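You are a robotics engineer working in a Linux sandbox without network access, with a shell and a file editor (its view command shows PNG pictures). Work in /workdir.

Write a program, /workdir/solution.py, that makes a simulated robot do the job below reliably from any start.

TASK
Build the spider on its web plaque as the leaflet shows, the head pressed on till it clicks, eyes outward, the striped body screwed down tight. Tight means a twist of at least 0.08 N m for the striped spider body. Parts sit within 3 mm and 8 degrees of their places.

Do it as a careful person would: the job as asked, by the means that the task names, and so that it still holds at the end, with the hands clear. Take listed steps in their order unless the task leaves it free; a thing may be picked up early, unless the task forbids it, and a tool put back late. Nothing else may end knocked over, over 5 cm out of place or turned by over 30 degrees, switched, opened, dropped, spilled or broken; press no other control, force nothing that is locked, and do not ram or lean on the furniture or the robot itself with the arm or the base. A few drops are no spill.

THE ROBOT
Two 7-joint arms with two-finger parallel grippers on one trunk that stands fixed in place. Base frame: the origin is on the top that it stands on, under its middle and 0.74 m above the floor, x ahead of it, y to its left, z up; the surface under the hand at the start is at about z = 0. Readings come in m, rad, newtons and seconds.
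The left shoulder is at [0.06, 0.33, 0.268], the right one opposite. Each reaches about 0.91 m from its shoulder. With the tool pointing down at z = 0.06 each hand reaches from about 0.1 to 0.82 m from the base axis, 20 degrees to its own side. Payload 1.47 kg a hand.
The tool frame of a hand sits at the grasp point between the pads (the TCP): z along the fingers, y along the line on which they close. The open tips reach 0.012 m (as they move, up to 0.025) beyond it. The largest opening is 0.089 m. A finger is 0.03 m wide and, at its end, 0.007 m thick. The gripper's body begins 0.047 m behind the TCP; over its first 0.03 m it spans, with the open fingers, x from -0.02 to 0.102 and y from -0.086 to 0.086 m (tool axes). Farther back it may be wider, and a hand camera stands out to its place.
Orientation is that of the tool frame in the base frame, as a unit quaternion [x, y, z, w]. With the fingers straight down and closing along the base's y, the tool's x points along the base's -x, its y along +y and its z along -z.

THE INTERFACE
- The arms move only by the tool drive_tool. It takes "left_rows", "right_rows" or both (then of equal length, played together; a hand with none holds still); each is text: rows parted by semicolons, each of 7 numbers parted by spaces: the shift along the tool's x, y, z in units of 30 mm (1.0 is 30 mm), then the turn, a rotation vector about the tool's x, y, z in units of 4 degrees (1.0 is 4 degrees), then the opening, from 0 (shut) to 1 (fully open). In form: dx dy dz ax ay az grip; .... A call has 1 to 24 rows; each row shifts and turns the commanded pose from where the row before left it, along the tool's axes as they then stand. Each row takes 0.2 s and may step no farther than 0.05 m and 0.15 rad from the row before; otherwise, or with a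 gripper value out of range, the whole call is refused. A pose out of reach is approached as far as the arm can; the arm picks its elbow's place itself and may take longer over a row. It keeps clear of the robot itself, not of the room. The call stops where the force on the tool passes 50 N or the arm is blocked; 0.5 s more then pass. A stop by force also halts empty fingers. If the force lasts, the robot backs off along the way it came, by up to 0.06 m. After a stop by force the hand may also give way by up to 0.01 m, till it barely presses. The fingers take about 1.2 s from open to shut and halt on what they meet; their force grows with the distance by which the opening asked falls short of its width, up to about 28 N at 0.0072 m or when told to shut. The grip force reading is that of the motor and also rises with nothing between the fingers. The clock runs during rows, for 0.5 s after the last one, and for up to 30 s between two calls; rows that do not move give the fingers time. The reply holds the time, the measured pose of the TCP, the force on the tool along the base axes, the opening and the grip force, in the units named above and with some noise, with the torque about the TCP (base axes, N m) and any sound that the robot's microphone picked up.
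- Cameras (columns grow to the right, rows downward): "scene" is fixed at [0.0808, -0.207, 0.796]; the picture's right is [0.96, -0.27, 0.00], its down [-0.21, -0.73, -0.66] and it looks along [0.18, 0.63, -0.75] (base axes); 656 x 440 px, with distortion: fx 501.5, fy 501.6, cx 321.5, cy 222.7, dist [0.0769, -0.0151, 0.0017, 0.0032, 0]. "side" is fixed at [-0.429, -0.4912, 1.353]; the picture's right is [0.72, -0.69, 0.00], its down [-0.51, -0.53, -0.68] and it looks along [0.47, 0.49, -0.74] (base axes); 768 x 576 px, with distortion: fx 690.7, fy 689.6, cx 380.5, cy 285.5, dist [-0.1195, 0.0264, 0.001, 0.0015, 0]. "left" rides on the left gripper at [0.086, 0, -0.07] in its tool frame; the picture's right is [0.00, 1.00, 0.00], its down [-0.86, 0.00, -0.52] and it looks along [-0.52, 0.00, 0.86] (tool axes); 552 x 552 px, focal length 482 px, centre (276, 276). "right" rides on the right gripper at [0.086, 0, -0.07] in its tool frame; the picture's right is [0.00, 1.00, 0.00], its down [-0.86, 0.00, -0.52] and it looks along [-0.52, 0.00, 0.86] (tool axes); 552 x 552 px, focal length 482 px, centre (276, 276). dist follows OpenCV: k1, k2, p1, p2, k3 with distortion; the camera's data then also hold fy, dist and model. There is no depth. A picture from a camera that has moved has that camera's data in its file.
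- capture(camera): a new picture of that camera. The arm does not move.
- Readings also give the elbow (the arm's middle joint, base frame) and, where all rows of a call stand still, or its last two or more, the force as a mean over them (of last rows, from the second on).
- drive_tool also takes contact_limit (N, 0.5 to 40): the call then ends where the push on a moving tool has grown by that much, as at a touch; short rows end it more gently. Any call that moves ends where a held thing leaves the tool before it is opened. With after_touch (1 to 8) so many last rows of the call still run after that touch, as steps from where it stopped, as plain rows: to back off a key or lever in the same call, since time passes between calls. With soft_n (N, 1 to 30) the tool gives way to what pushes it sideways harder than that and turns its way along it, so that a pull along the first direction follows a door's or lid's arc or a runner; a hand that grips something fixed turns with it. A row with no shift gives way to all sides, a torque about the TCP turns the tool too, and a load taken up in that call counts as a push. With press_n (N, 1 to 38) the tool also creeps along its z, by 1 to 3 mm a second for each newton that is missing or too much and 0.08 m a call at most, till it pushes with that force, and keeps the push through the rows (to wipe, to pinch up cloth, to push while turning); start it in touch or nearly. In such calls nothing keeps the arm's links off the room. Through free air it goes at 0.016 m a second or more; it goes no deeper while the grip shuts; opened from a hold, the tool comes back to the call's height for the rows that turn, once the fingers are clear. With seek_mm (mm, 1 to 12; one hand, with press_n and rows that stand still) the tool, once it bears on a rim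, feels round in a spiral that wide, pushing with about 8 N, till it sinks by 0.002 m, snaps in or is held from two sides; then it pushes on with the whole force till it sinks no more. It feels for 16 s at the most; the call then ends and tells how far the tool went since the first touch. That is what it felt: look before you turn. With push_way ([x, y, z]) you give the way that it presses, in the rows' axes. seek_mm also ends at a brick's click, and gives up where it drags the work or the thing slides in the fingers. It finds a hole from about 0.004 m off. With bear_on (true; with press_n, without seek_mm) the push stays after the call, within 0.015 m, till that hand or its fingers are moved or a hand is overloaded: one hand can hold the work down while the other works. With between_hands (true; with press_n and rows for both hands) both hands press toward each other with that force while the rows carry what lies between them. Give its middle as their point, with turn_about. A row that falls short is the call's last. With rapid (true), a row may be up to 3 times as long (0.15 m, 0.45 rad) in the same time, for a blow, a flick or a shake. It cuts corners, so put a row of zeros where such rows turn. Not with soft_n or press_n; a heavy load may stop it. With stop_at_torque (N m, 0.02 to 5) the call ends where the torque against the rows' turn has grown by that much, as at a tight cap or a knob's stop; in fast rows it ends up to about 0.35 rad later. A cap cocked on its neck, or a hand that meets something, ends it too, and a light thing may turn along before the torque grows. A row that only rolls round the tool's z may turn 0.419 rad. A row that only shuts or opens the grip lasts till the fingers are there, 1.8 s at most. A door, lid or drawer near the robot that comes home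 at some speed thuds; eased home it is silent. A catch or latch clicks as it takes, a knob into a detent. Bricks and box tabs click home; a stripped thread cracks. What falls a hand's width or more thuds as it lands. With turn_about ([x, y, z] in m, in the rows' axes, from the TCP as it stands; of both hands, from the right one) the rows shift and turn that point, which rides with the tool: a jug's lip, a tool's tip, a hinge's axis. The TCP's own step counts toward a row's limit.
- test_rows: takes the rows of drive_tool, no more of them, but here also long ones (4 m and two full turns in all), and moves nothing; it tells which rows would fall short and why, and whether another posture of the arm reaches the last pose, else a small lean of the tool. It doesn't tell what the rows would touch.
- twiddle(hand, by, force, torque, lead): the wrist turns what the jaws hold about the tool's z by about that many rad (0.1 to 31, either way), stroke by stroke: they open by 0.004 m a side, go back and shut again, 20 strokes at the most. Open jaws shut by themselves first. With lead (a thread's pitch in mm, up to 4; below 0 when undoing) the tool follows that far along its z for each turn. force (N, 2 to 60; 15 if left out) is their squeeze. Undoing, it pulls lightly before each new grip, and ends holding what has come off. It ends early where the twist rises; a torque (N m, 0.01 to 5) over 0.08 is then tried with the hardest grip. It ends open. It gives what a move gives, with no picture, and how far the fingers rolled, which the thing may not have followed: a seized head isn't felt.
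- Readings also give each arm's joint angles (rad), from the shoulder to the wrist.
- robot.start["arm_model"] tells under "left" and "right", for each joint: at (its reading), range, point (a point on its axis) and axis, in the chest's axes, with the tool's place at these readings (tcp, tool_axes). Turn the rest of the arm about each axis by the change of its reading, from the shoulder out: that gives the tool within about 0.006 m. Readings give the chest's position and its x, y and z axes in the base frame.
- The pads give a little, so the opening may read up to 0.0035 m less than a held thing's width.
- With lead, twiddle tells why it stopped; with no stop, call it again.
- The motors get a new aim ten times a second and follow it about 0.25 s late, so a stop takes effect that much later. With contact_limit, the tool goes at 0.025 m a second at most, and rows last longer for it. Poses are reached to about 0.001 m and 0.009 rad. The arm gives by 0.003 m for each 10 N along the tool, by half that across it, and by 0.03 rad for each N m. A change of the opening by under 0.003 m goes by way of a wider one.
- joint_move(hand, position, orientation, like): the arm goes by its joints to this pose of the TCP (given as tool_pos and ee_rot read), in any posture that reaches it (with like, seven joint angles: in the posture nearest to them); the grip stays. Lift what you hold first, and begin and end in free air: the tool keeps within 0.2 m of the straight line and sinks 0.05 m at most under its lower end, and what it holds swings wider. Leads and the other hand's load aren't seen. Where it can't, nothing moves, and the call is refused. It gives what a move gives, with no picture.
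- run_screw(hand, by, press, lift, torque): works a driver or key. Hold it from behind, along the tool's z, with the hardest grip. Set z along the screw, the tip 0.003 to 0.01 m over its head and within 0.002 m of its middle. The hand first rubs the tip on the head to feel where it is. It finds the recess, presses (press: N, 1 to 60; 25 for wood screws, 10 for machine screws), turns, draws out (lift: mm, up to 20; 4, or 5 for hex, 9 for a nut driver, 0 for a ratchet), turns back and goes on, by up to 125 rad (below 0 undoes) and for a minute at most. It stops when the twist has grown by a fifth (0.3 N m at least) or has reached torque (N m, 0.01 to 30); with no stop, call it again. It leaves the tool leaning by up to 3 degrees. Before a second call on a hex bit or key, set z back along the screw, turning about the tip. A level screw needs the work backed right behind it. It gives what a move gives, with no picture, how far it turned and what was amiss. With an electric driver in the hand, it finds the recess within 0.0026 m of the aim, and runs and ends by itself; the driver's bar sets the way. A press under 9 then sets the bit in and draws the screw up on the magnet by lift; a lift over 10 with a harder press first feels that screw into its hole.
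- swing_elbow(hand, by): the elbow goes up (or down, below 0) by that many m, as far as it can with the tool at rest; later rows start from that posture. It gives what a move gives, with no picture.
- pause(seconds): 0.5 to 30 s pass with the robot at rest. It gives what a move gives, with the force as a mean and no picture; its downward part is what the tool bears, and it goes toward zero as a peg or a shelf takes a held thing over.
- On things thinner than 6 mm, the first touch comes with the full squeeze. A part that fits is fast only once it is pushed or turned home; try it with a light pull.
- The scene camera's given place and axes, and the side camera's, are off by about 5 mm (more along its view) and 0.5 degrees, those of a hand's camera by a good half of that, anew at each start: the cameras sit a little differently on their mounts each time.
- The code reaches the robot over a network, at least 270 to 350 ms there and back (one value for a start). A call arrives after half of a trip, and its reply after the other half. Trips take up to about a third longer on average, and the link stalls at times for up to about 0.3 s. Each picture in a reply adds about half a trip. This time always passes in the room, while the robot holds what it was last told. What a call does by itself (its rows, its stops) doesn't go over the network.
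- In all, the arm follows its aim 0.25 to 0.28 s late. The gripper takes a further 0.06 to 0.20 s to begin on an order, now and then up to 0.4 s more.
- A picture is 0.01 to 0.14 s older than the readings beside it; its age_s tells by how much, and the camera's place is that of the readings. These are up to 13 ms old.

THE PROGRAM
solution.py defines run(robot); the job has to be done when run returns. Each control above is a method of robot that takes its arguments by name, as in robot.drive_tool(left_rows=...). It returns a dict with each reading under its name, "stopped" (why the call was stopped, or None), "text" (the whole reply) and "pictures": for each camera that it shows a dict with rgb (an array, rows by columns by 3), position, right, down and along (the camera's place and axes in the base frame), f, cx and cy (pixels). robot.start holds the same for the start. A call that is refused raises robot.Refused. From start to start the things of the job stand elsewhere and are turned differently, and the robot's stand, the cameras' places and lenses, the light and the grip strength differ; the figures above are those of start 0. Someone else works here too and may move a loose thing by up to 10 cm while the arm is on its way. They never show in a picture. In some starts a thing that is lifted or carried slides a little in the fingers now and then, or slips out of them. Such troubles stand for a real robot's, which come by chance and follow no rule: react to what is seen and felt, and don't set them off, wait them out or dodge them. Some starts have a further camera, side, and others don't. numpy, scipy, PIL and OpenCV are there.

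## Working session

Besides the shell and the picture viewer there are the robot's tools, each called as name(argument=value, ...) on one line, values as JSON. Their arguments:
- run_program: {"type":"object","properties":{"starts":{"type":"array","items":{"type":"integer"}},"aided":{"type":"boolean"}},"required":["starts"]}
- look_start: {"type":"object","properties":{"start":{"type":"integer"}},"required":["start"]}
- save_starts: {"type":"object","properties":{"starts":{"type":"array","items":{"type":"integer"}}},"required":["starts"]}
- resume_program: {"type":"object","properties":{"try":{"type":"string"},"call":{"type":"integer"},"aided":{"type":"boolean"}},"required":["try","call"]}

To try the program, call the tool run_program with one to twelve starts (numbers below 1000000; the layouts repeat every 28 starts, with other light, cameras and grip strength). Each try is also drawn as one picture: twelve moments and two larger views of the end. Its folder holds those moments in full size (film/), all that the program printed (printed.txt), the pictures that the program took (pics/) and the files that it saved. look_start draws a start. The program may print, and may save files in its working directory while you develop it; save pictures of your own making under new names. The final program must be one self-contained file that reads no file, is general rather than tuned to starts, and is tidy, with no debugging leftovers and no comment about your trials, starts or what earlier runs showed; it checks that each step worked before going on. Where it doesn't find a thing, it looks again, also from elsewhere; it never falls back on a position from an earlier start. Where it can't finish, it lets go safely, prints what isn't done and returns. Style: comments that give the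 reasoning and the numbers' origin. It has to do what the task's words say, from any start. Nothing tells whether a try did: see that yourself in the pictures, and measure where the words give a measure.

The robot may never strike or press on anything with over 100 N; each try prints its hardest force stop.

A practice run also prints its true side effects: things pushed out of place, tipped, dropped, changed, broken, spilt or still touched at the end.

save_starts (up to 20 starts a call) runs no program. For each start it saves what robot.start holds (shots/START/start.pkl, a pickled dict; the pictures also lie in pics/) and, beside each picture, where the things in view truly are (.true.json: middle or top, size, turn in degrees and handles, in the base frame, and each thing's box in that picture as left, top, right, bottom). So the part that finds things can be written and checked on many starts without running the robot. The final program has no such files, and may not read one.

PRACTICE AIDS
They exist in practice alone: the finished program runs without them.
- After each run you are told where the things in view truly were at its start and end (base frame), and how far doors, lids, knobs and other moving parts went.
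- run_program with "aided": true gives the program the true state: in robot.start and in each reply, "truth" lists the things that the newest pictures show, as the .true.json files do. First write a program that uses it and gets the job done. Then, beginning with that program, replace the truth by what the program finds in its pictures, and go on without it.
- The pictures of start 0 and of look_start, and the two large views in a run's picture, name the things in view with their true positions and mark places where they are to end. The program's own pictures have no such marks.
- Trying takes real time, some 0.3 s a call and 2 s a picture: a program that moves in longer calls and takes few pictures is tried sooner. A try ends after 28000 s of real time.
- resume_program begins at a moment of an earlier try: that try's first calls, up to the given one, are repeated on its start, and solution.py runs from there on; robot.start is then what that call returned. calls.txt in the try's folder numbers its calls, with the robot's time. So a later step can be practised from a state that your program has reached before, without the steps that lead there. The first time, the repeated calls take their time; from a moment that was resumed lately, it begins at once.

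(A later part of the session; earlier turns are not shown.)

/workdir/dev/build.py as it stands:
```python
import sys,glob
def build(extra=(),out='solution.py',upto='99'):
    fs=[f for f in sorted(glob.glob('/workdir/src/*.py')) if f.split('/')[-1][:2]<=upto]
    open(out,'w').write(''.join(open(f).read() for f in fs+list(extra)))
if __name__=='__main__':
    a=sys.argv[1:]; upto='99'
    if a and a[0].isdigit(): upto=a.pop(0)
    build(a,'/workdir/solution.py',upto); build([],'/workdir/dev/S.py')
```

run_program(starts=[203,209,214,215,216,217,218,219,220,221,222,223])

```text
start 203: the program ran to its end; ended at 755 s after 307 calls; force stops 0; side effects: none; picture: runs/037_start203/film.png
truly, at the start (base frame, m): web plaque middle [0.323, 0.299, 0.02], turned -77.0 degrees; long spider leg middle [0.528, 0.562, 0.021], turned 85.0 degrees; long spider leg middle [0.313, 0.502, 0.023], turned 71.0 degrees; long spider leg middle [0.095, 0.483, 0.021], turned 169.0 degrees; long spider leg middle [0.456, 0.306, 0.021], turned 91.0 degrees; short spider leg middle [0.139, 0.224, 0.019], turned 160.0 degrees; short spider leg middle [0.463, 0.453, 0.019], turned 136.0 degrees; short spider leg middle [0.12, 0.052, 0.019], turned 124.0 degrees; short spider leg middle [0.384, 0.024, 0.019], turned 81.0 degrees; spider head middle [0.407, 0.507, 0.014], turned 172.0 degrees; striped spider body middle [0.433, 0.125, 0.021], turned 81.0 degrees; flat skeleton foot middle [0.41, -0.07, 0.006], turned -93.0 degrees; shin bone middle [0.33, -0.07, 0.006], turned -76.0 degrees; short leg holder middle [0.29, 0.136, 0.007], turned -90.0 degrees; upper arm bone middle [0.41, -0.125, 0.006], turned -97.0 degrees; flat skeleton hand middle [0.33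, -0.125, 0.006], turned -96.0 degrees
truly, at the end (base frame, m): web plaque middle [0.326, 0.299, 0.02], turned -78.0 degrees; long spider leg middle [0.279, 0.325, 0.029], turned 150.0 degrees; long spider leg middle [0.376, 0.283, 0.029], turned -18.0 degrees; long spider leg middle [0.365, 0.335, 0.029], turned 43.0 degrees; long spider leg middle [0.295, 0.256, 0.029], turned -126.0 degrees; short spider leg middle [0.327, 0.253, 0.027], turned -89.0 degrees; short spider leg middle [0.308, 0.341, 0.027], turned 113.0 degrees; short spider leg middle [0.336, 0.345, 0.027], turned 78.0 degrees; short spider leg middle [0.353, 0.262, 0.027], turned -54.0 degrees; spider head middle [0.279, 0.289, 0.022], turned -78.0 degrees; striped spider body middle [0.326, 0.299, 0.051], turned -177.0 degrees; short leg holder middle [0.29, 0.136, 0.007], turned -90.0 degrees; long leg holder middle [0.294, 0.476, 0.007], turned 90.0 degrees; spider leaflet middle [0.622, 0.288, 0.133], turned -90.0 degrees; coffin plaque middle [0.34, -0.26, 0.01], turned -90.0 degrees; shin bone middle [0.33, -0.07, 0.006], turned -76.0 degrees
The spider is built.  Its body bore a twist of 0.42 N m.

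start 209: the program ran to its end; ended at 689 s after 297 calls; force stops 0; side effects: none; picture: runs/037_start209/film.png
truly, at the start (base frame, m): web plaque middle [0.327, 0.397, 0.02], turned -96.0 degrees; long spider leg middle [0.292, 0.697, 0.021], turned 11.0 degrees; long spider leg middle [0.221, 0.56, 0.023], turned -115.0 degrees; long spider leg middle [0.463, 0.559, 0.021], turned -22.0 degrees; long spider leg middle [0.131, 0.525, 0.021], turned -42.0 degrees; short spider leg middle [0.185, 0.462, 0.019], turned -17.0 degrees; short spider leg middle [0.237, 0.187, 0.023], turned 151.0 degrees; short spider leg middle [0.172, 0.35, 0.019], turned -96.0 degrees; short spider leg middle [0.417, 0.177, 0.019], turned -98.0 degrees; spider head middle [0.471, 0.639, 0.014], turned 93.0 degrees; striped spider body middle [0.452, 0.25, 0.021], turned 175.0 degrees; flat skeleton foot middle [0.41, 0.03, 0.006], turned -93.0 degrees; upper arm bone middle [0.41, -0.025, 0.006], turned -97.0 degrees; shin bone middle [0.33, 0.03, 0.006], turned -76.0 degrees; flat skeleton hand middle [0.33, -0.025, 0.006], turned -96.0 degrees; forearm bone middle [0.245, 0.03, 0.006], turned -77.0 degrees
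truly, at the end (base frame, m): web plaque middle [0.328, 0.398, 0.02], turned -96.0 degrees; long spider leg middle [0.377, 0.419, 0.029], turned 24.0 degrees; long spider leg middle [0.371, 0.367, 0.029], turned -36.0 degrees; long spider leg middle [0.285, 0.367, 0.029], turned -144.0 degrees; long spider leg middle [0.293, 0.438, 0.029], turned 132.0 degrees; short spider leg middle [0.313, 0.354, 0.027], turned -109.0 degrees; short spider leg middle [0.351, 0.438, 0.027], turned 60.0 degrees; short spider leg middle [0.343, 0.354, 0.027], turned -71.0 degrees; short spider leg middle [0.323, 0.444, 0.027], turned 97.0 degrees; spider head middle [0.28, 0.403, 0.022], turned -96.0 degrees; striped spider body middle [0.328, 0.398, 0.051], turned -131.0 degrees; short leg holder middle [0.231, 0.225, 0.007], turned -99.0 degrees; long leg holder middle [0.29, 0.584, 0.007], turned 90.0 degrees; spider leaflet middle [0.618, 0.44, 0.133], turned -89.0 degrees; coffin plaque middle [0.34, -0.16, 0.01], turned -90.0 degrees; shin bone middle [0.33, 0.03, 0.006], turned -76.0 degrees
The spider is built.  Its body bore a twist of 0.38 N m.

start 214: the program ran to its end; ended at 665 s after 287 calls; force stops 0; side effects: none; picture: runs/037_start214/film.png
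truly, at the start (base frame, m): web plaque middle [0.33, 0.21, 0.02], turned -90.0 degrees; long spider leg middle [0.165, 0.084, 0.021], turned 4.0 degrees; long spider leg middle [0.445, 0.362, 0.021], turned -133.0 degrees; long spider leg middle [0.199, 0.275, 0.021], turned 59.0 degrees; long spider leg middle [0.303, 0.436, 0.023], turned 104.0 degrees; short spider leg middle [0.437, 0.038, 0.019], turned 27.0 degrees; short spider leg middle [0.188, 0.145, 0.019], turned -35.0 degrees; short spider leg middle [0.086, 0.201, 0.019], turned 108.0 degrees; short spider leg middle [0.448, 0.144, 0.019], turned 87.0 degrees; spider head middle [0.478, 0.428, 0.014], turned 137.0 degrees; striped spider body middle [0.361, -0.065, 0.021], turned -35.0 degrees; long leg holder middle [0.275, 0.379, 0.007], turned 86.0 degrees; short leg holder middle [0.29, 0.036, 0.007], turned -90.0 degrees; spider leaflet middle [0.597, 0.165, 0.133], turned -89.0 degrees; flat skeleton foot middle [0.41, -0.17, 0.006], turned -93.0 degrees; shin bone middle [0.33, -0.17, 0.006], turned -76.0 degrees
truly, at the end (base frame, m): web plaque middle [0.334, 0.21, 0.02], turned -90.0 degrees; long spider leg middle [0.295, 0.245, 0.029], turned 139.0 degrees; long spider leg middle [0.295, 0.175, 0.029], turned -138.0 degrees; long spider leg middle [0.379, 0.184, 0.029], turned -30.0 degrees; long spider leg middle [0.38, 0.237, 0.029], turned 30.0 degrees; short spider leg middle [0.325, 0.256, 0.027], turned 101.0 degrees; short spider leg middle [0.325, 0.165, 0.027], turned -101.0 degrees; short spider leg middle [0.353, 0.252, 0.027], turned 65.0 degrees; short spider leg middle [0.353, 0.168, 0.027], turned -66.0 degrees; spider head middle [0.286, 0.21, 0.022], turned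 -90.0 degrees; striped spider body middle [0.334, 0.21, 0.051], turned 85.0 degrees; short leg holder middle [0.29, 0.036, 0.007], turned -90.0 degrees; long leg holder middle [0.275, 0.379, 0.007], turned 86.0 degrees; spider leaflet middle [0.597, 0.165, 0.133], turned -89.0 degrees; coffin plaque middle [0.34, -0.36, 0.01], turned -90.0 degrees; flat skeleton hand middle [0.33, -0.225, 0.006], turned -96.0 degrees
The short leg slipped out of the fingers; looking for it.
The spider is built.  Its body bore a twist of 0.41 N m.

start 215: the program ran to its end; ended at 698 s after 299 calls; force stops 0; side effects: none; picture: runs/037_start215/film.png
truly, at the start (base frame, m): web plaque middle [0.28, 0.46, 0.02], turned -90.0 degrees; long spider leg middle [0.185, 0.596, 0.023], turned 87.0 degrees; long spider leg middle [0.169, 0.739, 0.021], turned 36.0 degrees; long spider leg middle [0.426, 0.693, 0.021], turned 108.0 degrees; long spider leg middle [0.089, 0.592, 0.021], turned 116.0 degrees; short spider leg middle [0.272, 0.232, 0.023], turned 93.0 degrees; short spider leg middle [0.159, 0.259, 0.019], turned 93.0 degrees; short spider leg middle [0.436, 0.365, 0.019], turned -52.0 degrees; short spider leg middle [0.404, 0.474, 0.019], turned 75.0 degrees; spider head middle [0.148, 0.461, 0.014], turned -83.0 degrees; striped spider body middle [0.42, 0.557, 0.021], turned 177.0 degrees; flat skeleton foot middle [0.36, 0.08, 0.006], turned -93.0 degrees; upper arm bone middle [0.36, 0.025, 0.006], turned -97.0 degrees; shin bone middle [0.28, 0.08, 0.006], turned -76.0 degrees; flat skeleton hand middle [0.28, 0.025, 0.006], turned -96.0 degrees; skeleton leaflet middle [0.559, -0.16, 0.133], turned -90.0 degrees
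truly, at the end (base frame, m): web plaque middle [0.284, 0.464, 0.02], turned -89.0 degrees; long spider leg middle [0.245, 0.429, 0.029], turned -137.0 degrees; long spider leg middle [0.329, 0.492, 0.029], turned 31.0 degrees; long spider leg middle [0.243, 0.499, 0.029], turned 140.0 degrees; long spider leg middle [0.33, 0.439, 0.029], turned -29.0 degrees; short spider leg middle [0.273, 0.509, 0.027], turned 104.0 degrees; short spider leg middle [0.302, 0.507, 0.027], turned 67.0 degrees; short spider leg middle [0.303, 0.422, 0.027], turned -65.0 degrees; short spider leg middle [0.275, 0.419, 0.027], turned -101.0 degrees; spider head middle [0.236, 0.463, 0.022], turned -90.0 degrees; striped spider body middle [0.284, 0.464, 0.051], turned 178.0 degrees; short leg holder middle [0.314, 0.271, 0.007], turned -68.0 degrees; long leg holder middle [0.24, 0.634, 0.007], turned 90.0 degrees; spider leaflet middle [0.574, 0.427, 0.133], turned -91.0 degrees; skeleton leaflet middle [0.559, -0.16, 0.133], turned -90.0 degrees; coffin plaque middle [0.29, -0.11, 0.01], turned -90.0 degrees
The spider is built.  Its body bore a twist of 0.26 N m.

start 216: the program ran to its end; ended at 735 s after 320 calls; force stops 0; side effects: none; picture: runs/037_start216/film.png
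truly, at the start (base frame, m): web plaque middle [0.33, 0.21, 0.02], turned -90.0 degrees; long spider leg middle [0.241, 0.471, 0.021], turned 7.0 degrees; long spider leg middle [0.438, 0.396, 0.021], turned 159.0 degrees; long spider leg middle [0.139, 0.423, 0.021], turned -174.0 degrees; long spider leg middle [0.18, 0.29, 0.021], turned -150.0 degrees; short spider leg middle [0.474, 0.195, 0.019], turned 94.0 degrees; short spider leg middle [0.143, 0.066, 0.019], turned 178.0 degrees; short spider leg middle [0.334, -0.039, 0.019], turned -21.0 degrees; short spider leg middle [0.419, 0.068, 0.019], turned 151.0 degrees; spider head middle [0.353, 0.482, 0.014], turned 68.0 degrees; striped spider body middle [0.457, -0.018, 0.021], turned 109.0 degrees; short leg holder middle [0.29, 0.036, 0.007], turned -90.0 degrees; spider leaflet middle [0.609, 0.24, 0.133], turned -90.0 degrees; long leg holder middle [0.29, 0.384, 0.007], turned 90.0 degrees; flat skeleton foot middle [0.41, -0.17, 0.006], turned -93.0 degrees; shin bone middle [0.33, -0.17, 0.006], turned -76.0 degrees
truly, at the end (base frame, m): web plaque middle [0.332, 0.209, 0.02], turned -90.0 degrees; long spider leg middle [0.293, 0.245, 0.029], turned 138.0 degrees; long spider leg middle [0.293, 0.174, 0.029], turned -138.0 degrees; long spider leg middle [0.378, 0.235, 0.029], turned 30.0 degrees; long spider leg middle [0.378, 0.183, 0.029], turned -30.0 degrees; short spider leg middle [0.323, 0.254, 0.027], turned 102.0 degrees; short spider leg middle [0.322, 0.164, 0.027], turned -102.0 degrees; short spider leg middle [0.351, 0.252, 0.027], turned 67.0 degrees; short spider leg middle [0.351, 0.167, 0.027], turned -66.0 degrees; spider head middle [0.284, 0.209, 0.022], turned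 -91.0 degrees; striped spider body middle [0.332, 0.209, 0.051], turned 139.0 degrees; long leg holder middle [0.29, 0.384, 0.007], turned 90.0 degrees; short leg holder middle [0.29, 0.036, 0.007], turned -90.0 degrees; spider leaflet middle [0.609, 0.24, 0.133], turned -90.0 degrees; coffin plaque middle [0.34, -0.36, 0.01], turned -90.0 degrees; flat skeleton hand middle [0.33, -0.225, 0.006], turned -96.0 degrees
The spider is built.  Its body bore a twist of 0.22 N m.

start 217: the program ran to its end; ended at 666 s after 279 calls; force stops 0; side effects: none; picture: runs/037_start217/film.png
truly, at the start (base frame, m): web plaque middle [0.33, 0.21, 0.02], turned -90.0 degrees; long spider leg middle [0.37, 0.391, 0.023], turned 77.0 degrees; long spider leg middle [0.47, 0.125, 0.021], turned 53.0 degrees; long spider leg middle [0.42, 0.47, 0.021], turned -26.0 degrees; long spider leg middle [0.193, 0.334, 0.021], turned -103.0 degrees; short spider leg middle [0.176, 0.184, 0.019], turned 96.0 degrees; short spider leg middle [0.11, 0.214, 0.019], turned 90.0 degrees; short spider leg middle [0.394, 0.061, 0.019], turned 150.0 degrees; short spider leg middle [0.149, 0.06, 0.019], turned -179.0 degrees; spider head middle [0.255, 0.459, 0.014], turned -144.0 degrees; striped spider body middle [0.427, -0.064, 0.021], turned 88.0 degrees; spider leaflet middle [0.617, 0.202, 0.133], turned -89.0 degrees; short leg holder middle [0.29, 0.036, 0.007], turned -90.0 degrees; long leg holder middle [0.312, 0.368, 0.007], turned 85.0 degrees; flat skeleton foot middle [0.41, -0.17, 0.006], turned -93.0 degrees; shin bone middle [0.33, -0.17, 0.006], turned -76.0 degrees
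truly, at the end (base frame, m): web plaque middle [0.334, 0.21, 0.02], turned -90.0 degrees; long spider leg middle [0.294, 0.175, 0.029], turned -138.0 degrees; long spider leg middle [0.295, 0.245, 0.029], turned 138.0 degrees; long spider leg middle [0.379, 0.236, 0.029], turned 29.0 degrees; long spider leg middle [0.38, 0.183, 0.029], turned -30.0 degrees; short spider leg middle [0.324, 0.165, 0.027], turned -102.0 degrees; short spider leg middle [0.352, 0.252, 0.027], turned 67.0 degrees; short spider leg middle [0.352, 0.168, 0.027], turned -66.0 degrees; short spider leg middle [0.325, 0.255, 0.027], turned 101.0 degrees; spider head middle [0.286, 0.21, 0.022], turned -90.0 degrees; striped spider body middle [0.334, 0.21, 0.051], turned 88.0 degrees; short leg holder middle [0.29, 0.036, 0.007], turned -90.0 degrees; long leg holder middle [0.312, 0.368, 0.007], turned 85.0 degrees; spider leaflet middle [0.617, 0.202, 0.133], turned -89.0 degrees; coffin plaque middle [0.34, -0.36, 0.01], turned -90.0 degrees; flat skeleton hand middle [0.33, -0.225, 0.006], turned -96.0 degrees
The spider is built.  Its body bore a twist of 0.33 N m.

start 218: the program ran to its end; ended at 685 s after 295 calls; force stops 0; side effects: none; picture: runs/037_start218/film.png
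truly, at the start (base frame, m): web plaque middle [0.324, 0.201, 0.02], turned -89.0 degrees; long spider leg middle [0.427, 0.45, 0.021], turned 141.0 degrees; long spider leg middle [0.163, 0.141, 0.021], turned -124.0 degrees; long spider leg middle [0.162, 0.268, 0.021], turned 51.0 degrees; short spider leg middle [0.448, 0.198, 0.019], turned 104.0 degrees; short spider leg middle [0.194, -0.014, 0.019], turned 86.0 degrees; short spider leg middle [0.501, -0.019, 0.019], turned 82.0 degrees; short spider leg middle [0.301, -0.01, 0.021], turned -139.0 degrees; spider head middle [0.41, 0.351, 0.014], turned -59.0 degrees; striped spider body middle [0.418, -0.008, 0.021], turned -143.0 degrees; long leg holder middle [0.29, 0.384, 0.007], turned 90.0 degrees; spider leaflet middle [0.616, 0.249, 0.133], turned -90.0 degrees; flat skeleton foot middle [0.41, -0.17, 0.006], turned -93.0 degrees; short leg holder middle [0.292, 0.043, 0.007], turned -90.0 degrees; upper arm bone middle [0.41, -0.225, 0.006], turned -97.0 degrees
truly, at the end (base frame, m): web plaque middle [0.327, 0.202, 0.02], turned -89.0 degrees; long spider leg middle [0.287, 0.237, 0.029], turned 139.0 degrees; long spider leg middle [0.373, 0.176, 0.029], turned -29.0 degrees; long spider leg middle [0.373, 0.229, 0.029], turned 31.0 degrees; long spider leg middle [0.289, 0.166, 0.029], turned -137.0 degrees; short spider leg middle [0.318, 0.157, 0.027], turned -101.0 degrees; short spider leg middle [0.317, 0.247, 0.027], turned 102.0 degrees; short spider leg middle [0.345, 0.245, 0.027], turned 67.0 degrees; short spider leg middle [0.346, 0.16, 0.027], turned -66.0 degrees; spider head middle [0.279, 0.201, 0.022], turned -89.0 degrees; striped spider body middle [0.327, 0.202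, 0.051], turned -52.0 degrees; spider leaflet middle [0.616, 0.249, 0.133], turned -90.0 degrees; long leg holder middle [0.29, 0.384, 0.007], turned 90.0 degrees; short leg holder middle [0.292, 0.043, 0.007], turned -90.0 degrees; coffin plaque middle [0.34, -0.36, 0.01], turned -90.0 degrees; flat skeleton hand middle [0.33, -0.225, 0.006], turned -96.0 degrees
The spider is built.  Its body bore a twist of 0.25 N m.

start 219: the program ran to its end; ended at 655 s after 276 calls; force stops 0; side effects: none; picture: runs/037_start219/film.png
truly, at the start (base frame, m): web plaque middle [0.328, 0.475, 0.02], turned 177.0 degrees; long spider leg middle [0.326, 0.703, 0.023], turned 73.0 degrees; long spider leg middle [0.131, 0.637, 0.021], turned -45.0 degrees; long spider leg middle [0.424, 0.698, 0.021], turned 140.0 degrees; long spider leg middle [0.17, 0.456, 0.021], turned -70.0 degrees; short spider leg middle [0.128, 0.541, 0.019], turned 92.0 degrees; short spider leg middle [0.465, 0.498, 0.019], turned 99.0 degrees; short spider leg middle [0.154, 0.25, 0.019], turned -2.0 degrees; short spider leg middle [0.262, 0.214, 0.019], turned 162.0 degrees; spider head middle [0.474, 0.632, 0.014], turned -142.0 degrees; striped spider body middle [0.419, 0.248, 0.021], turned -90.0 degrees; upper arm bone middle [0.41, 0.025, 0.006], turned -97.0 degrees; flat skeleton foot middle [0.41, 0.08, 0.006], turned -93.0 degrees; flat skeleton hand middle [0.33, 0.025, 0.006], turned -96.0 degrees; shin bone middle [0.33, 0.08, 0.006], turned -76.0 degrees; long leg holder middle [0.289, 0.632, 0.007], turned 90.0 degrees
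truly, at the end (base frame, m): web plaque middle [0.332, 0.478, 0.02], turned 177.0 degrees; long spider leg middle [0.303, 0.433, 0.029], turned -123.0 degrees; long spider leg middle [0.369, 0.516, 0.029], turned 45.0 degrees; long spider leg middle [0.357, 0.431, 0.029], turned -62.0 degrees; long spider leg middle [0.299, 0.519, 0.029], turned 129.0 degrees; short spider leg middle [0.288, 0.461, 0.027], turned -159.0 degrees; short spider leg middle [0.288, 0.489, 0.027], turned 165.0 degrees; short spider leg middle [0.373, 0.457, 0.027], turned -26.0 degrees; short spider leg middle [0.378, 0.485, 0.027], turned 9.0 degrees; spider head middle [0.334, 0.526, 0.022], turned 178.0 degrees; striped spider body middle [0.332, 0.478, 0.051], turned -3.0 degrees; long leg holder middle [0.289, 0.632, 0.007], turned 90.0 degrees; short leg holder middle [0.29, 0.286, 0.007], turned -90.0 degrees; spider leaflet middle [0.614, 0.441, 0.133], turned -90.0 degrees; coffin plaque middle [0.34, -0.11, 0.01], turned -90.0 degrees; shin bone middle [0.33, 0.08, 0.006], turned -76.0 degrees
The spider is built.  Its body bore a twist of 0.32 N m.

start 220: the program ran to its end; ended at 706 s after 312 calls; force stops 0; side effects: none; picture: runs/037_start220/film.png
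truly, at the start (base frame, m): web plaque middle [0.315, 0.313, 0.02], turned -109.0 degrees; long spider leg middle [0.161, 0.495, 0.021], turned -129.0 degrees; long spider leg middle [0.274, 0.546, 0.023], turned -99.0 degrees; long spider leg middle [0.315, 0.511, 0.023], turned -86.0 degrees; long spider leg middle [0.343, 0.592, 0.021], turned -172.0 degrees; short spider leg middle [0.132, 0.414, 0.019], turned -124.0 degrees; short spider leg middle [0.436, 0.056, 0.019], turned -38.0 degrees; short spider leg middle [0.146, 0.24, 0.019], turned 125.0 degrees; short spider leg middle [0.116, 0.113, 0.019], turned -25.0 degrees; spider head middle [0.413, 0.486, 0.014], turned 64.0 degrees; striped spider body middle [0.303, 0.015, 0.021], turned -35.0 degrees; flat skeleton foot middle [0.41, -0.07, 0.006], turned -93.0 degrees; upper arm bone middle [0.41, -0.125, 0.006], turned -97.0 degrees; shin bone middle [0.33, -0.07, 0.006], turned -76.0 degrees; flat skeleton hand middle [0.33, -0.125, 0.006], turned -96.0 degrees; short leg holder middle [0.29, 0.136, 0.007], turned -90.0 degrees
truly, at the end (base frame, m): web plaque middle [0.319, 0.315, 0.02], turned -109.0 degrees; long spider leg middle [0.354, 0.275, 0.029], turned -49.0 degrees; long spider leg middle [0.294, 0.362, 0.029], turned 118.0 degrees; long spider leg middle [0.271, 0.295, 0.029], turned -157.0 degrees; long spider leg middle [0.372, 0.326, 0.029], turned 11.0 degrees; short spider leg middle [0.324, 0.269, 0.027], turned -85.0 degrees; short spider leg middle [0.325, 0.361, 0.027], turned 83.0 degrees; short spider leg middle [0.296, 0.276, 0.027], turned -121.0 degrees; short spider leg middle [0.352, 0.349, 0.027], turned 46.0 degrees; spider head middle [0.274, 0.331, 0.022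], turned -109.0 degrees; striped spider body middle [0.319, 0.315, 0.051], turned 6.0 degrees; short leg holder middle [0.29, 0.136, 0.007], turned -90.0 degrees; long leg holder middle [0.29, 0.484, 0.007], turned 90.0 degrees; spider leaflet middle [0.606, 0.322, 0.133], turned -88.0 degrees; coffin plaque middle [0.34, -0.26, 0.01], turned -90.0 degrees; skeleton leaflet middle [0.609, -0.31, 0.133], turned -90.0 degrees
Trying again, as it cannot be brought to its place when held so.
The spider is built.  Its body bore a twist of 0.64 N m.

start 221: the program ran to its end; ended at 687 s after 294 calls; force stops 0; side effects: none; picture: runs/037_start221/film.png
truly, at the start (base frame, m): web plaque middle [0.319, 0.41, 0.02], turned -93.0 degrees; long spider leg middle [0.237, 0.559, 0.021], turned 138.0 degrees; long spider leg middle [0.154, 0.26, 0.021], turned 55.0 degrees; long spider leg middle [0.452, 0.667, 0.021], turned 21.0 degrees; long spider leg middle [0.359, 0.64, 0.023], turned 88.0 degrees; short spider leg middle [0.246, 0.238, 0.021], turned -156.0 degrees; short spider leg middle [0.177, 0.456, 0.019], turned 109.0 degrees; short spider leg middle [0.236, 0.119, 0.019], turned -89.0 degrees; short spider leg middle [0.447, 0.306, 0.019], turned 116.0 degrees; spider head middle [0.063, 0.544, 0.014], turned -72.0 degrees; striped spider body middle [0.438, 0.219, 0.021], turned 144.0 degrees; flat skeleton foot middle [0.41, 0.03, 0.006], turned -93.0 degrees; shin bone middle [0.33, 0.03, 0.006], turned -76.0 degrees; upper arm bone middle [0.41, -0.025, 0.006], turned -97.0 degrees; flat skeleton hand middle [0.33, -0.025, 0.006], turned -96.0 degrees; forearm bone middle [0.245, 0.03, 0.006], turned -77.0 degrees
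truly, at the end (base frame, m): web plaque middle [0.322, 0.412, 0.02], turned -93.0 degrees; long spider leg middle [0.28, 0.38, 0.029], turned -143.0 degrees; long spider leg middle [0.366, 0.383, 0.029], turned -35.0 degrees; long spider leg middle [0.37, 0.436, 0.029], turned 27.0 degrees; long spider leg middle [0.285, 0.45, 0.029], turned 134.0 degrees; short spider leg middle [0.338, 0.368, 0.027], turned -71.0 degrees; short spider leg middle [0.31, 0.368, 0.027], turned -104.0 degrees; short spider leg middle [0.344, 0.453, 0.027], turned 62.0 degrees; short spider leg middle [0.316, 0.458, 0.027], turned 98.0 degrees; spider head middle [0.274, 0.415, 0.022], turned -93.0 degrees; striped spider body middle [0.322, 0.412, 0.051], turned -160.0 degrees; short leg holder middle [0.311, 0.243, 0.007], turned -90.0 degrees; long leg holder middle [0.299, 0.591, 0.007], turned 93.0 degrees; spider leaflet middle [0.609, 0.413, 0.133], turned -90.0 degrees; coffin plaque middle [0.34, -0.16, 0.01], turned -90.0 degrees; shin bone middle [0.33, 0.03, 0.006], turned -76.0 degrees
The spider is built.  Its body bore a twist of 0.31 N m.

start 222: the program ran to its end; ended at 687 s after 297 calls; force stops 0; side effects: none; picture: runs/037_start222/film.png
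truly, at the start (base frame, m): web plaque middle [0.283, 0.154, 0.02], turned -89.0 degrees; long spider leg middle [0.112, 0.124, 0.021], turned -176.0 degrees; long spider leg middle [0.424, 0.223, 0.021], turned 85.0 degrees; long spider leg middle [0.134, -0.021, 0.021], turned -93.0 degrees; long spider leg middle [0.399, 0.315, 0.021], turned 12.0 degrees; short spider leg middle [0.272, -0.089, 0.019], turned -14.0 degrees; short spider leg middle [0.137, -0.115, 0.019], turned 80.0 degrees; short spider leg middle [0.269, -0.028, 0.023], turned -179.0 degrees; short spider leg middle [0.143, 0.214, 0.019], turned -40.0 degrees; spider head middle [0.039, 0.175, 0.014], turned -170.0 degrees; striped spider body middle [0.397, -0.047, 0.021], turned -25.0 degrees; spider leaflet middle [0.556, 0.162, 0.133], turned -88.0 degrees; flat skeleton foot middle [0.36, -0.22, 0.006], turned -93.0 degrees; long leg holder middle [0.24, 0.334, 0.007], turned 90.0 degrees; short leg holder middle [0.24, -0.014, 0.007], turned -90.0 degrees; shin bone middle [0.28, -0.22, 0.006], turned -76.0 degrees
truly, at the end (base frame, m): web plaque middle [0.288, 0.154, 0.02], turned -90.0 degrees; long spider leg middle [0.334, 0.127, 0.029], turned -30.0 degrees; long spider leg middle [0.249, 0.118, 0.029], turned -138.0 degrees; long spider leg middle [0.334, 0.18, 0.029], turned 30.0 degrees; long spider leg middle [0.248, 0.189, 0.029], turned 138.0 degrees; short spider leg middle [0.278, 0.199, 0.027], turned 101.0 degrees; short spider leg middle [0.307, 0.196, 0.027], turned 66.0 degrees; short spider leg middle [0.307, 0.112, 0.027], turned -65.0 degrees; short spider leg middle [0.278, 0.108, 0.027], turned -102.0 degrees; spider head middle [0.24, 0.153, 0.022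], turned -90.0 degrees; striped spider body middle [0.288, 0.154, 0.051], turned 96.0 degrees; long leg holder middle [0.24, 0.334, 0.007], turned 90.0 degrees; short leg holder middle [0.24, -0.014, 0.007], turned -90.0 degrees; spider leaflet middle [0.556, 0.162, 0.133], turned -88.0 degrees; flat skeleton hand middle [0.28, -0.275, 0.006], turned -96.0 degrees; coffin plaque middle [0.29, -0.41, 0.01], turned -90.0 degrees
Trying again, as the arm met something on its way.
The spider is built.  Its body bore a twist of 0.43 N m.

start 223: the program ran to its end; ended at 737 s after 312 calls; force stops 0; side effects: none; picture: runs/037_start223/film.png
truly, at the start (base frame, m): web plaque middle [0.33, 0.41, 0.02], turned -90.0 degrees; long spider leg middle [0.284, 0.678, 0.025], turned -12.0 degrees; long spider leg middle [0.456, 0.636, 0.021], turned 92.0 degrees; long spider leg middle [0.146, 0.638, 0.021], turned 103.0 degrees; long spider leg middle [0.375, 0.649, 0.023], turned 17.0 degrees; short spider leg middle [0.098, 0.531, 0.019], turned 164.0 degrees; short spider leg middle [0.231, 0.15, 0.019], turned 36.0 degrees; short spider leg middle [0.122, 0.432, 0.019], turned 91.0 degrees; short spider leg middle [0.201, 0.434, 0.019], turned -125.0 degrees; spider head middle [0.465, 0.399, 0.014], turned -41.0 degrees; striped spider body middle [0.419, 0.164, 0.021], turned 169.0 degrees; flat skeleton foot middle [0.41, 0.03, 0.006], turned -93.0 degrees; shin bone middle [0.33, 0.03, 0.006], turned -76.0 degrees; upper arm bone middle [0.41, -0.025, 0.006], turned -97.0 degrees; flat skeleton hand middle [0.33, -0.025, 0.006], turned -96.0 degrees; forearm bone middle [0.245, 0.03, 0.006], turned -77.0 degrees
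truly, at the end (base frame, m): web plaque middle [0.334, 0.408, 0.02], turned -89.0 degrees; long spider leg middle [0.379, 0.435, 0.029], turned 31.0 degrees; long spider leg middle [0.294, 0.443, 0.029], turned 139.0 degrees; long spider leg middle [0.381, 0.383, 0.029], turned -29.0 degrees; long spider leg middle [0.296, 0.372, 0.029], turned -137.0 degrees; short spider leg middle [0.353, 0.451, 0.027], turned 67.0 degrees; short spider leg middle [0.324, 0.453, 0.027], turned 103.0 degrees; short spider leg middle [0.354, 0.367, 0.027], turned -65.0 degrees; short spider leg middle [0.325, 0.363, 0.027], turned -101.0 degrees; spider head middle [0.286, 0.407, 0.022], turned -89.0 degrees; striped spider body middle [0.334, 0.408, 0.051], turned -157.0 degrees; short leg holder middle [0.29, 0.236, 0.007], turned -90.0 degrees; spider leaflet middle [0.615, 0.409, 0.133], turned -91.0 degrees; long leg holder middle [0.305, 0.637, 0.007], turned 72.0 degrees; coffin plaque middle [0.34, -0.16, 0.01], turned -90.0 degrees; shin bone middle [0.33, 0.03, 0.006], turned -76.0 degrees
Trying again, as it is not where it was.
The spider is built.  Its body bore a twist of 0.23 N m.
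```

```bash
cd /workdir; r=runs/037_start222; ls $r $r/film; cat $r/printed.txt; awk '{d=$2-p; p=$2; print $0, d}' $r/calls.txt | grep -n joint_move | awk '$NF>4.5 || 0' | head -30; grep -v -E "^[0-9]+ [0-9.]+ s (drive_tool|capture|joint_move)$" $r/calls.txt | head; grep -l "met something" runs/0[23]*/log.txt; sed -n 1,60p $r/calls.txt | tr '\n' ';'
```

```text
runs/037_start222:
calls.txt
film
film.png
pics
printed.txt
solution.py

runs/037_start222/film:
00_0s.png
01_31s.png
02_62s.png
03_97s.png
04_127s.png
05_172s.png
06_217s.png
07_280s.png
08_351s.png
09_467s.png
10_581s.png
11_687s.png
Trying again, as the arm met something on its way.
The spider is built.  Its body bore a twist of 0.43 N m.
11:11 30.4 s joint_move 10.2
13:13 36.2 s joint_move 5.5
15:15 43.0 s joint_move 6.5
18:18 59.4 s joint_move 5.2
46:46 118.0 s joint_move 6.2
92:92 224.0 s joint_move 6.8
193:193 448.3 s joint_move 5.7
216:216 495.9 s joint_move 6.4
runs/026_start54/log.txt
runs/029_start71/log.txt
1 3.0 s joint_move;2 4.8 s drive_tool;3 7.5 s joint_move;4 7.9 s capture;5 11.2 s joint_move;6 11.5 s capture;7 15.0 s joint_move;8 15.4 s capture;9 19.8 s joint_move;10 20.2 s capture;11 30.4 s joint_move;12 30.7 s capture;13 36.2 s joint_move;14 36.5 s capture;15 43.0 s joint_move;16 43.4 s capture;17 54.2 s drive_tool;18 59.4 s joint_move;19 62.1 s joint_move;20 64.6 s joint_move;21 65.8 s joint_move;22 68.7 s joint_move;23 71.2 s joint_move;24 73.0 s joint_move;25 73.3 s capture;26 76.3 s drive_tool;27 78.2 s drive_tool;28 79.9 s drive_tool;29 81.0 s drive_tool;30 83.5 s joint_move;31 86.4 s joint_move;32 87.6 s joint_move;33 87.9 s capture;34 90.6 s drive_tool;35 91.0 s capture;36 92.3 s drive_tool;37 93.4 s drive_tool;38 97.3 s drive_tool;39 99.3 s drive_tool;40 101.1 s drive_tool;41 103.2 s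 drive_tool;42 105.6 s joint_move;43 107.9 s joint_move;44 111.4 s joint_move;45 111.8 s capture;46 118.0 s joint_move;47 118.4 s capture;48 126.9 s drive_tool;49 129.0 s joint_move;50 133.2 s joint_move;51 133.6 s capture;52 136.7 s drive_tool;53 138.3 s drive_tool;54 140.0 s drive_tool;55 141.1 s drive_tool;56 143.4 s joint_move;57 143.8 s capture;58 146.6 s drive_tool;59 147.0 s capture;60 148.2 s drive_tool;
```

View /workdir/runs/037_start222/film.png

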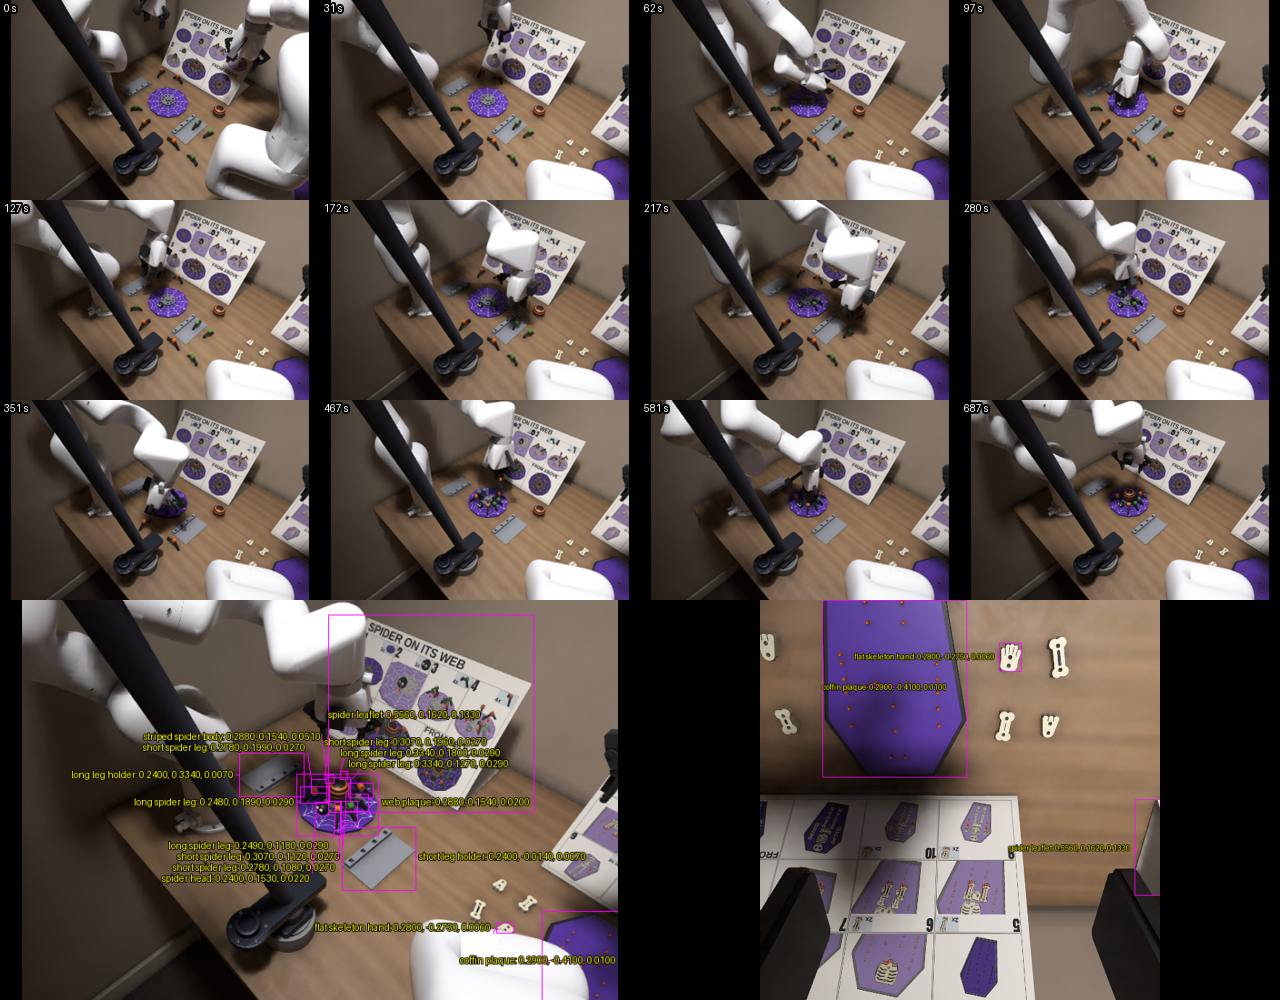

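```bash
cd /workdir && for r in 026_start54 029_start71; do echo == $r; grep -B5 -A3 "met something" runs/$r/log.txt | cut -c1-520; done; for r in runs/02[6-9]* runs/03*; do n=${r##*start}; if [ $((n % 28)) = 26 ]; then echo $r; fi; done; grep -h "reply" runs/0{29,31,33,35,36}*/log.txt | sed 's/^ *[0-9]* *reply [0-9.]* //' | cut -c1-70 | sed 's/[0-9.-]\+/N/g' | sort | uniq -c | sort -rn | head -20
```

```text
== 026_start54
  688 [55] notice [('long', 0.94, 134, -22, 35)]
  712 [56] fetch long [135.3   8.    0.3   0.2   0.3 -92.9] cost [ 6.332 10.369] slant 33.114 grasp [  45.4    0.    47.3   -0.  -150.    -0. ] q [ 1.4    0.428 -0.084  1.888  0.082  1.405  2.731] change [ 0.2 -0.2  0.  -0.1  0.   0.1] 0.683
  715 shut 0.013 [-0.5 -0.2 -0.3 -0.1  0.1  0. ] [-0.5  0.7  0.2]
  726   reply 491.6 stopped (left hand): the arm was blocked (forearm on something outside); the commanded pose is now the measured one the left forearm leant on something, up to 24 N|stops so far: 1|stopped (left hand): the arm was blocked (forearm on something outside); the commanded pose is now the measured one [0.323 0.139 0.147] [-0.1  0.3  0.3] 0.013 [ 0.66 -0.38 -0.11  2.66  0.12  0.86 -1.33]
  727   reply 492.9 None stops so far: 1 [0.317 0.123 0.146] [-0.4 -0.8  0.2] 0.013 [ 0.74 -0.3  -0.15  2.58  0.13  0.94 -1.08]
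  727 SETBACK the arm met something on its way
  730   reply 496.1 None stops so far: 1 [0.275 0.061 0.136] [-0.8 -0.3  0.5] 0.013 [ 0.94  0.09 -0.16  2.2   0.19  1.34  0.11]
  734   reply 500.1 None stops so far: 1 [0.341 0.189 0.155] [-0.4 -0.5 -0.3] 0.013 [ 0.21 -0.12  0.01  2.4   0.36  1.28 -2.57]
  735   reply 501.3 None stops so far: 1 [0.342 0.189 0.105] [ 0.3 -0.6 -0.3] 0.013 [ 0.22 -0.02  0.02  2.45  0.39  1.14 -2.62]
== 029_start71
 3426 [177] notice [('long', 0.89, 71, 417, 35)]
 3446 [178] notice [('long', 0.85, 71, 418, 35)]
 3451 no route [ 0.168 -0.712 -1.023  2.742  2.623 -1.185 -2.445] [-0.83 -0.66 -1.11  2.86  2.65 -0.83 -1.73]
 3469   reply 2320.0 stopped (left hand): the arm was blocked (upper arm on something outside); the commanded pose is now the measured one the left upper arm leant on something, up to 43 N|hardest press of base, trunk or arm so far: 43 N|stops so far: 1|stopped (left hand): the arm was blocked (upper arm on something outside); the commanded pose is now the measured one [-0.442  0.302  0.366] [0.4 0.8 0.1] 0.03 [-1.39  0.66 -1.74  2.73  0.3  -0.87 -0.3 ]
 3470   reply 2321.3 None hardest press of base, trunk or arm so far: 43 N|stops so far: 1 [-0.431  0.309  0.337] [0.5 0.5 0.1] 0.03 [-1.36  0.53 -1.63  2.76  0.5  -0.91 -0.52]
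 3470 SETBACK the arm met something on its way
 3476 no route [-1.358  0.532 -1.627  2.759  0.496 -0.906 -0.524] [-0.92 -0.65  0.01  2.95 -0.16  1.25  2.84]
 3485   reply 2330.1 None hardest press of base, trunk or arm so far: 43 N|stops so far: 1 [-0.361  0.128  0.219] [ 0.3 -0.4  0. ] 0.03 [-1.95  0.09 -1.17  2.48  1.56 -0.64 -1.99]
 3487   reply 2332.3 None hardest press of base, trunk or arm so far: 43 N|stops so far: 1 [-0.316  0.457  0.123] [-0.4 -0.2 -0.3] 0.03 [-2.08 -0.32 -0.9   2.72  0.75  0.39 -2.26]
runs/026_start54
runs/037_start222
    505 None hardest press of base, trunk or arm so far: N N|stops so far: N 
    100 stopped in row N (left hand): the force on the tool changed by as much
     71 stopped in row N (left hand): it sank and bears again, or is held from
     58 None left hand out of reach, approached as far as the arm can: row N (
     43 stopped in row N (left hand): the torque grew by the amount asked; th
     11 None heard: snap [N N N] [N  N N] N [ N N
     10 stopped (left hand): the held thing left the tool; the commanded pose 
      5 None the left tool went since the first touch: [N, N, N
      5 None heard: snap [N N N] [N N N] N [N N
      5 None heard: snap [N  N N] [N  N N] N [ N N
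      4 None heard: snap [N N N] [N  N N] N [N N
      3 stopped in row N (left hand): the torque grew by the amount asked; the
      3 None heard: snap [N N N] [N  N N ] N [ N N
      2 None heard: snap [N N N] [N N N] N [N  N
      2 None heard: snap [N N N] [N N N] N [ N N
      2 None heard: snap [N N N] [N  N N] N [ N  N
      1 stopped in row N (left hand): the held thing left the tool; the comman
      1 stopped in row N (left hand): the force on the tool changed by as muc
      1 stopped (left hand): the arm was blocked (upper arm on something outsi
      1 None the left tool went since the first touch: [N, N, N] 
```

```bash
cd /workdir && cp solution.py final_v1.py && python3 dev/build.py && for r in runs/0{29,31,33,35,36}_*; do n=${r##*start}; echo $((n % 28)) $(grep " room " $r/log.txt | awk '{print $3}' | tr '\n' ' '); done | sort -n | uniq | awk '{a[$1]=a[$1]" | "$2" "$3} END{for(k in a) print k, a[k]}' | sort -n; grep " room " runs/026_start54/log.txt
```

```text
0  | 0.636 0.64 | 0.64 0.64
1  | 0.592 0.592 | 0.596 0.592
2  | 0.644 0.64 | 0.644 0.644
3  | 0.644 0.644
4  | 0.54 0.54
5  | 0.54 0.544 | 0.544 0.544
6  | 0.6 0.592
7  | 0.64 0.644 | 0.644 0.644
8  | 0.84 0.844 | 0.844 0.84
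9  | 0.644 0.64 | 0.644 0.644
10  | 0.548 0.548
11  | 0.644 0.64 | 0.648 0.64
12  | 0.692 0.692 | 0.692 0.696
13  | 0.74 0.74 | 0.744 0.744
14  | 0.548 0.544
15  | 0.588 0.592 | 0.592 0.596 | 0.596 0.592
16  | 0.544 0.544 | 0.548 0.544
17  | 0.844 0.84 | 0.844 0.844
18  | 0.54 0.54 | 0.544 0.54
19  | 0.784 0.792
20  | 0.544 0.544
21  | 0.536 0.54 | 0.544 0.544
22  | 0.544 0.544
23  | 0.788 0.792 | 0.788 0.792
24  | 0.648 0.64
25  | 0.736 0.744
27  | 0.744 0.744
    3 room 0.488 [array([460., 156.,   0.,   0.,   0.,   2.])]
   93 room 0.492 [array([460., 156.,   0.,   0.,   0.,   2.])]
```

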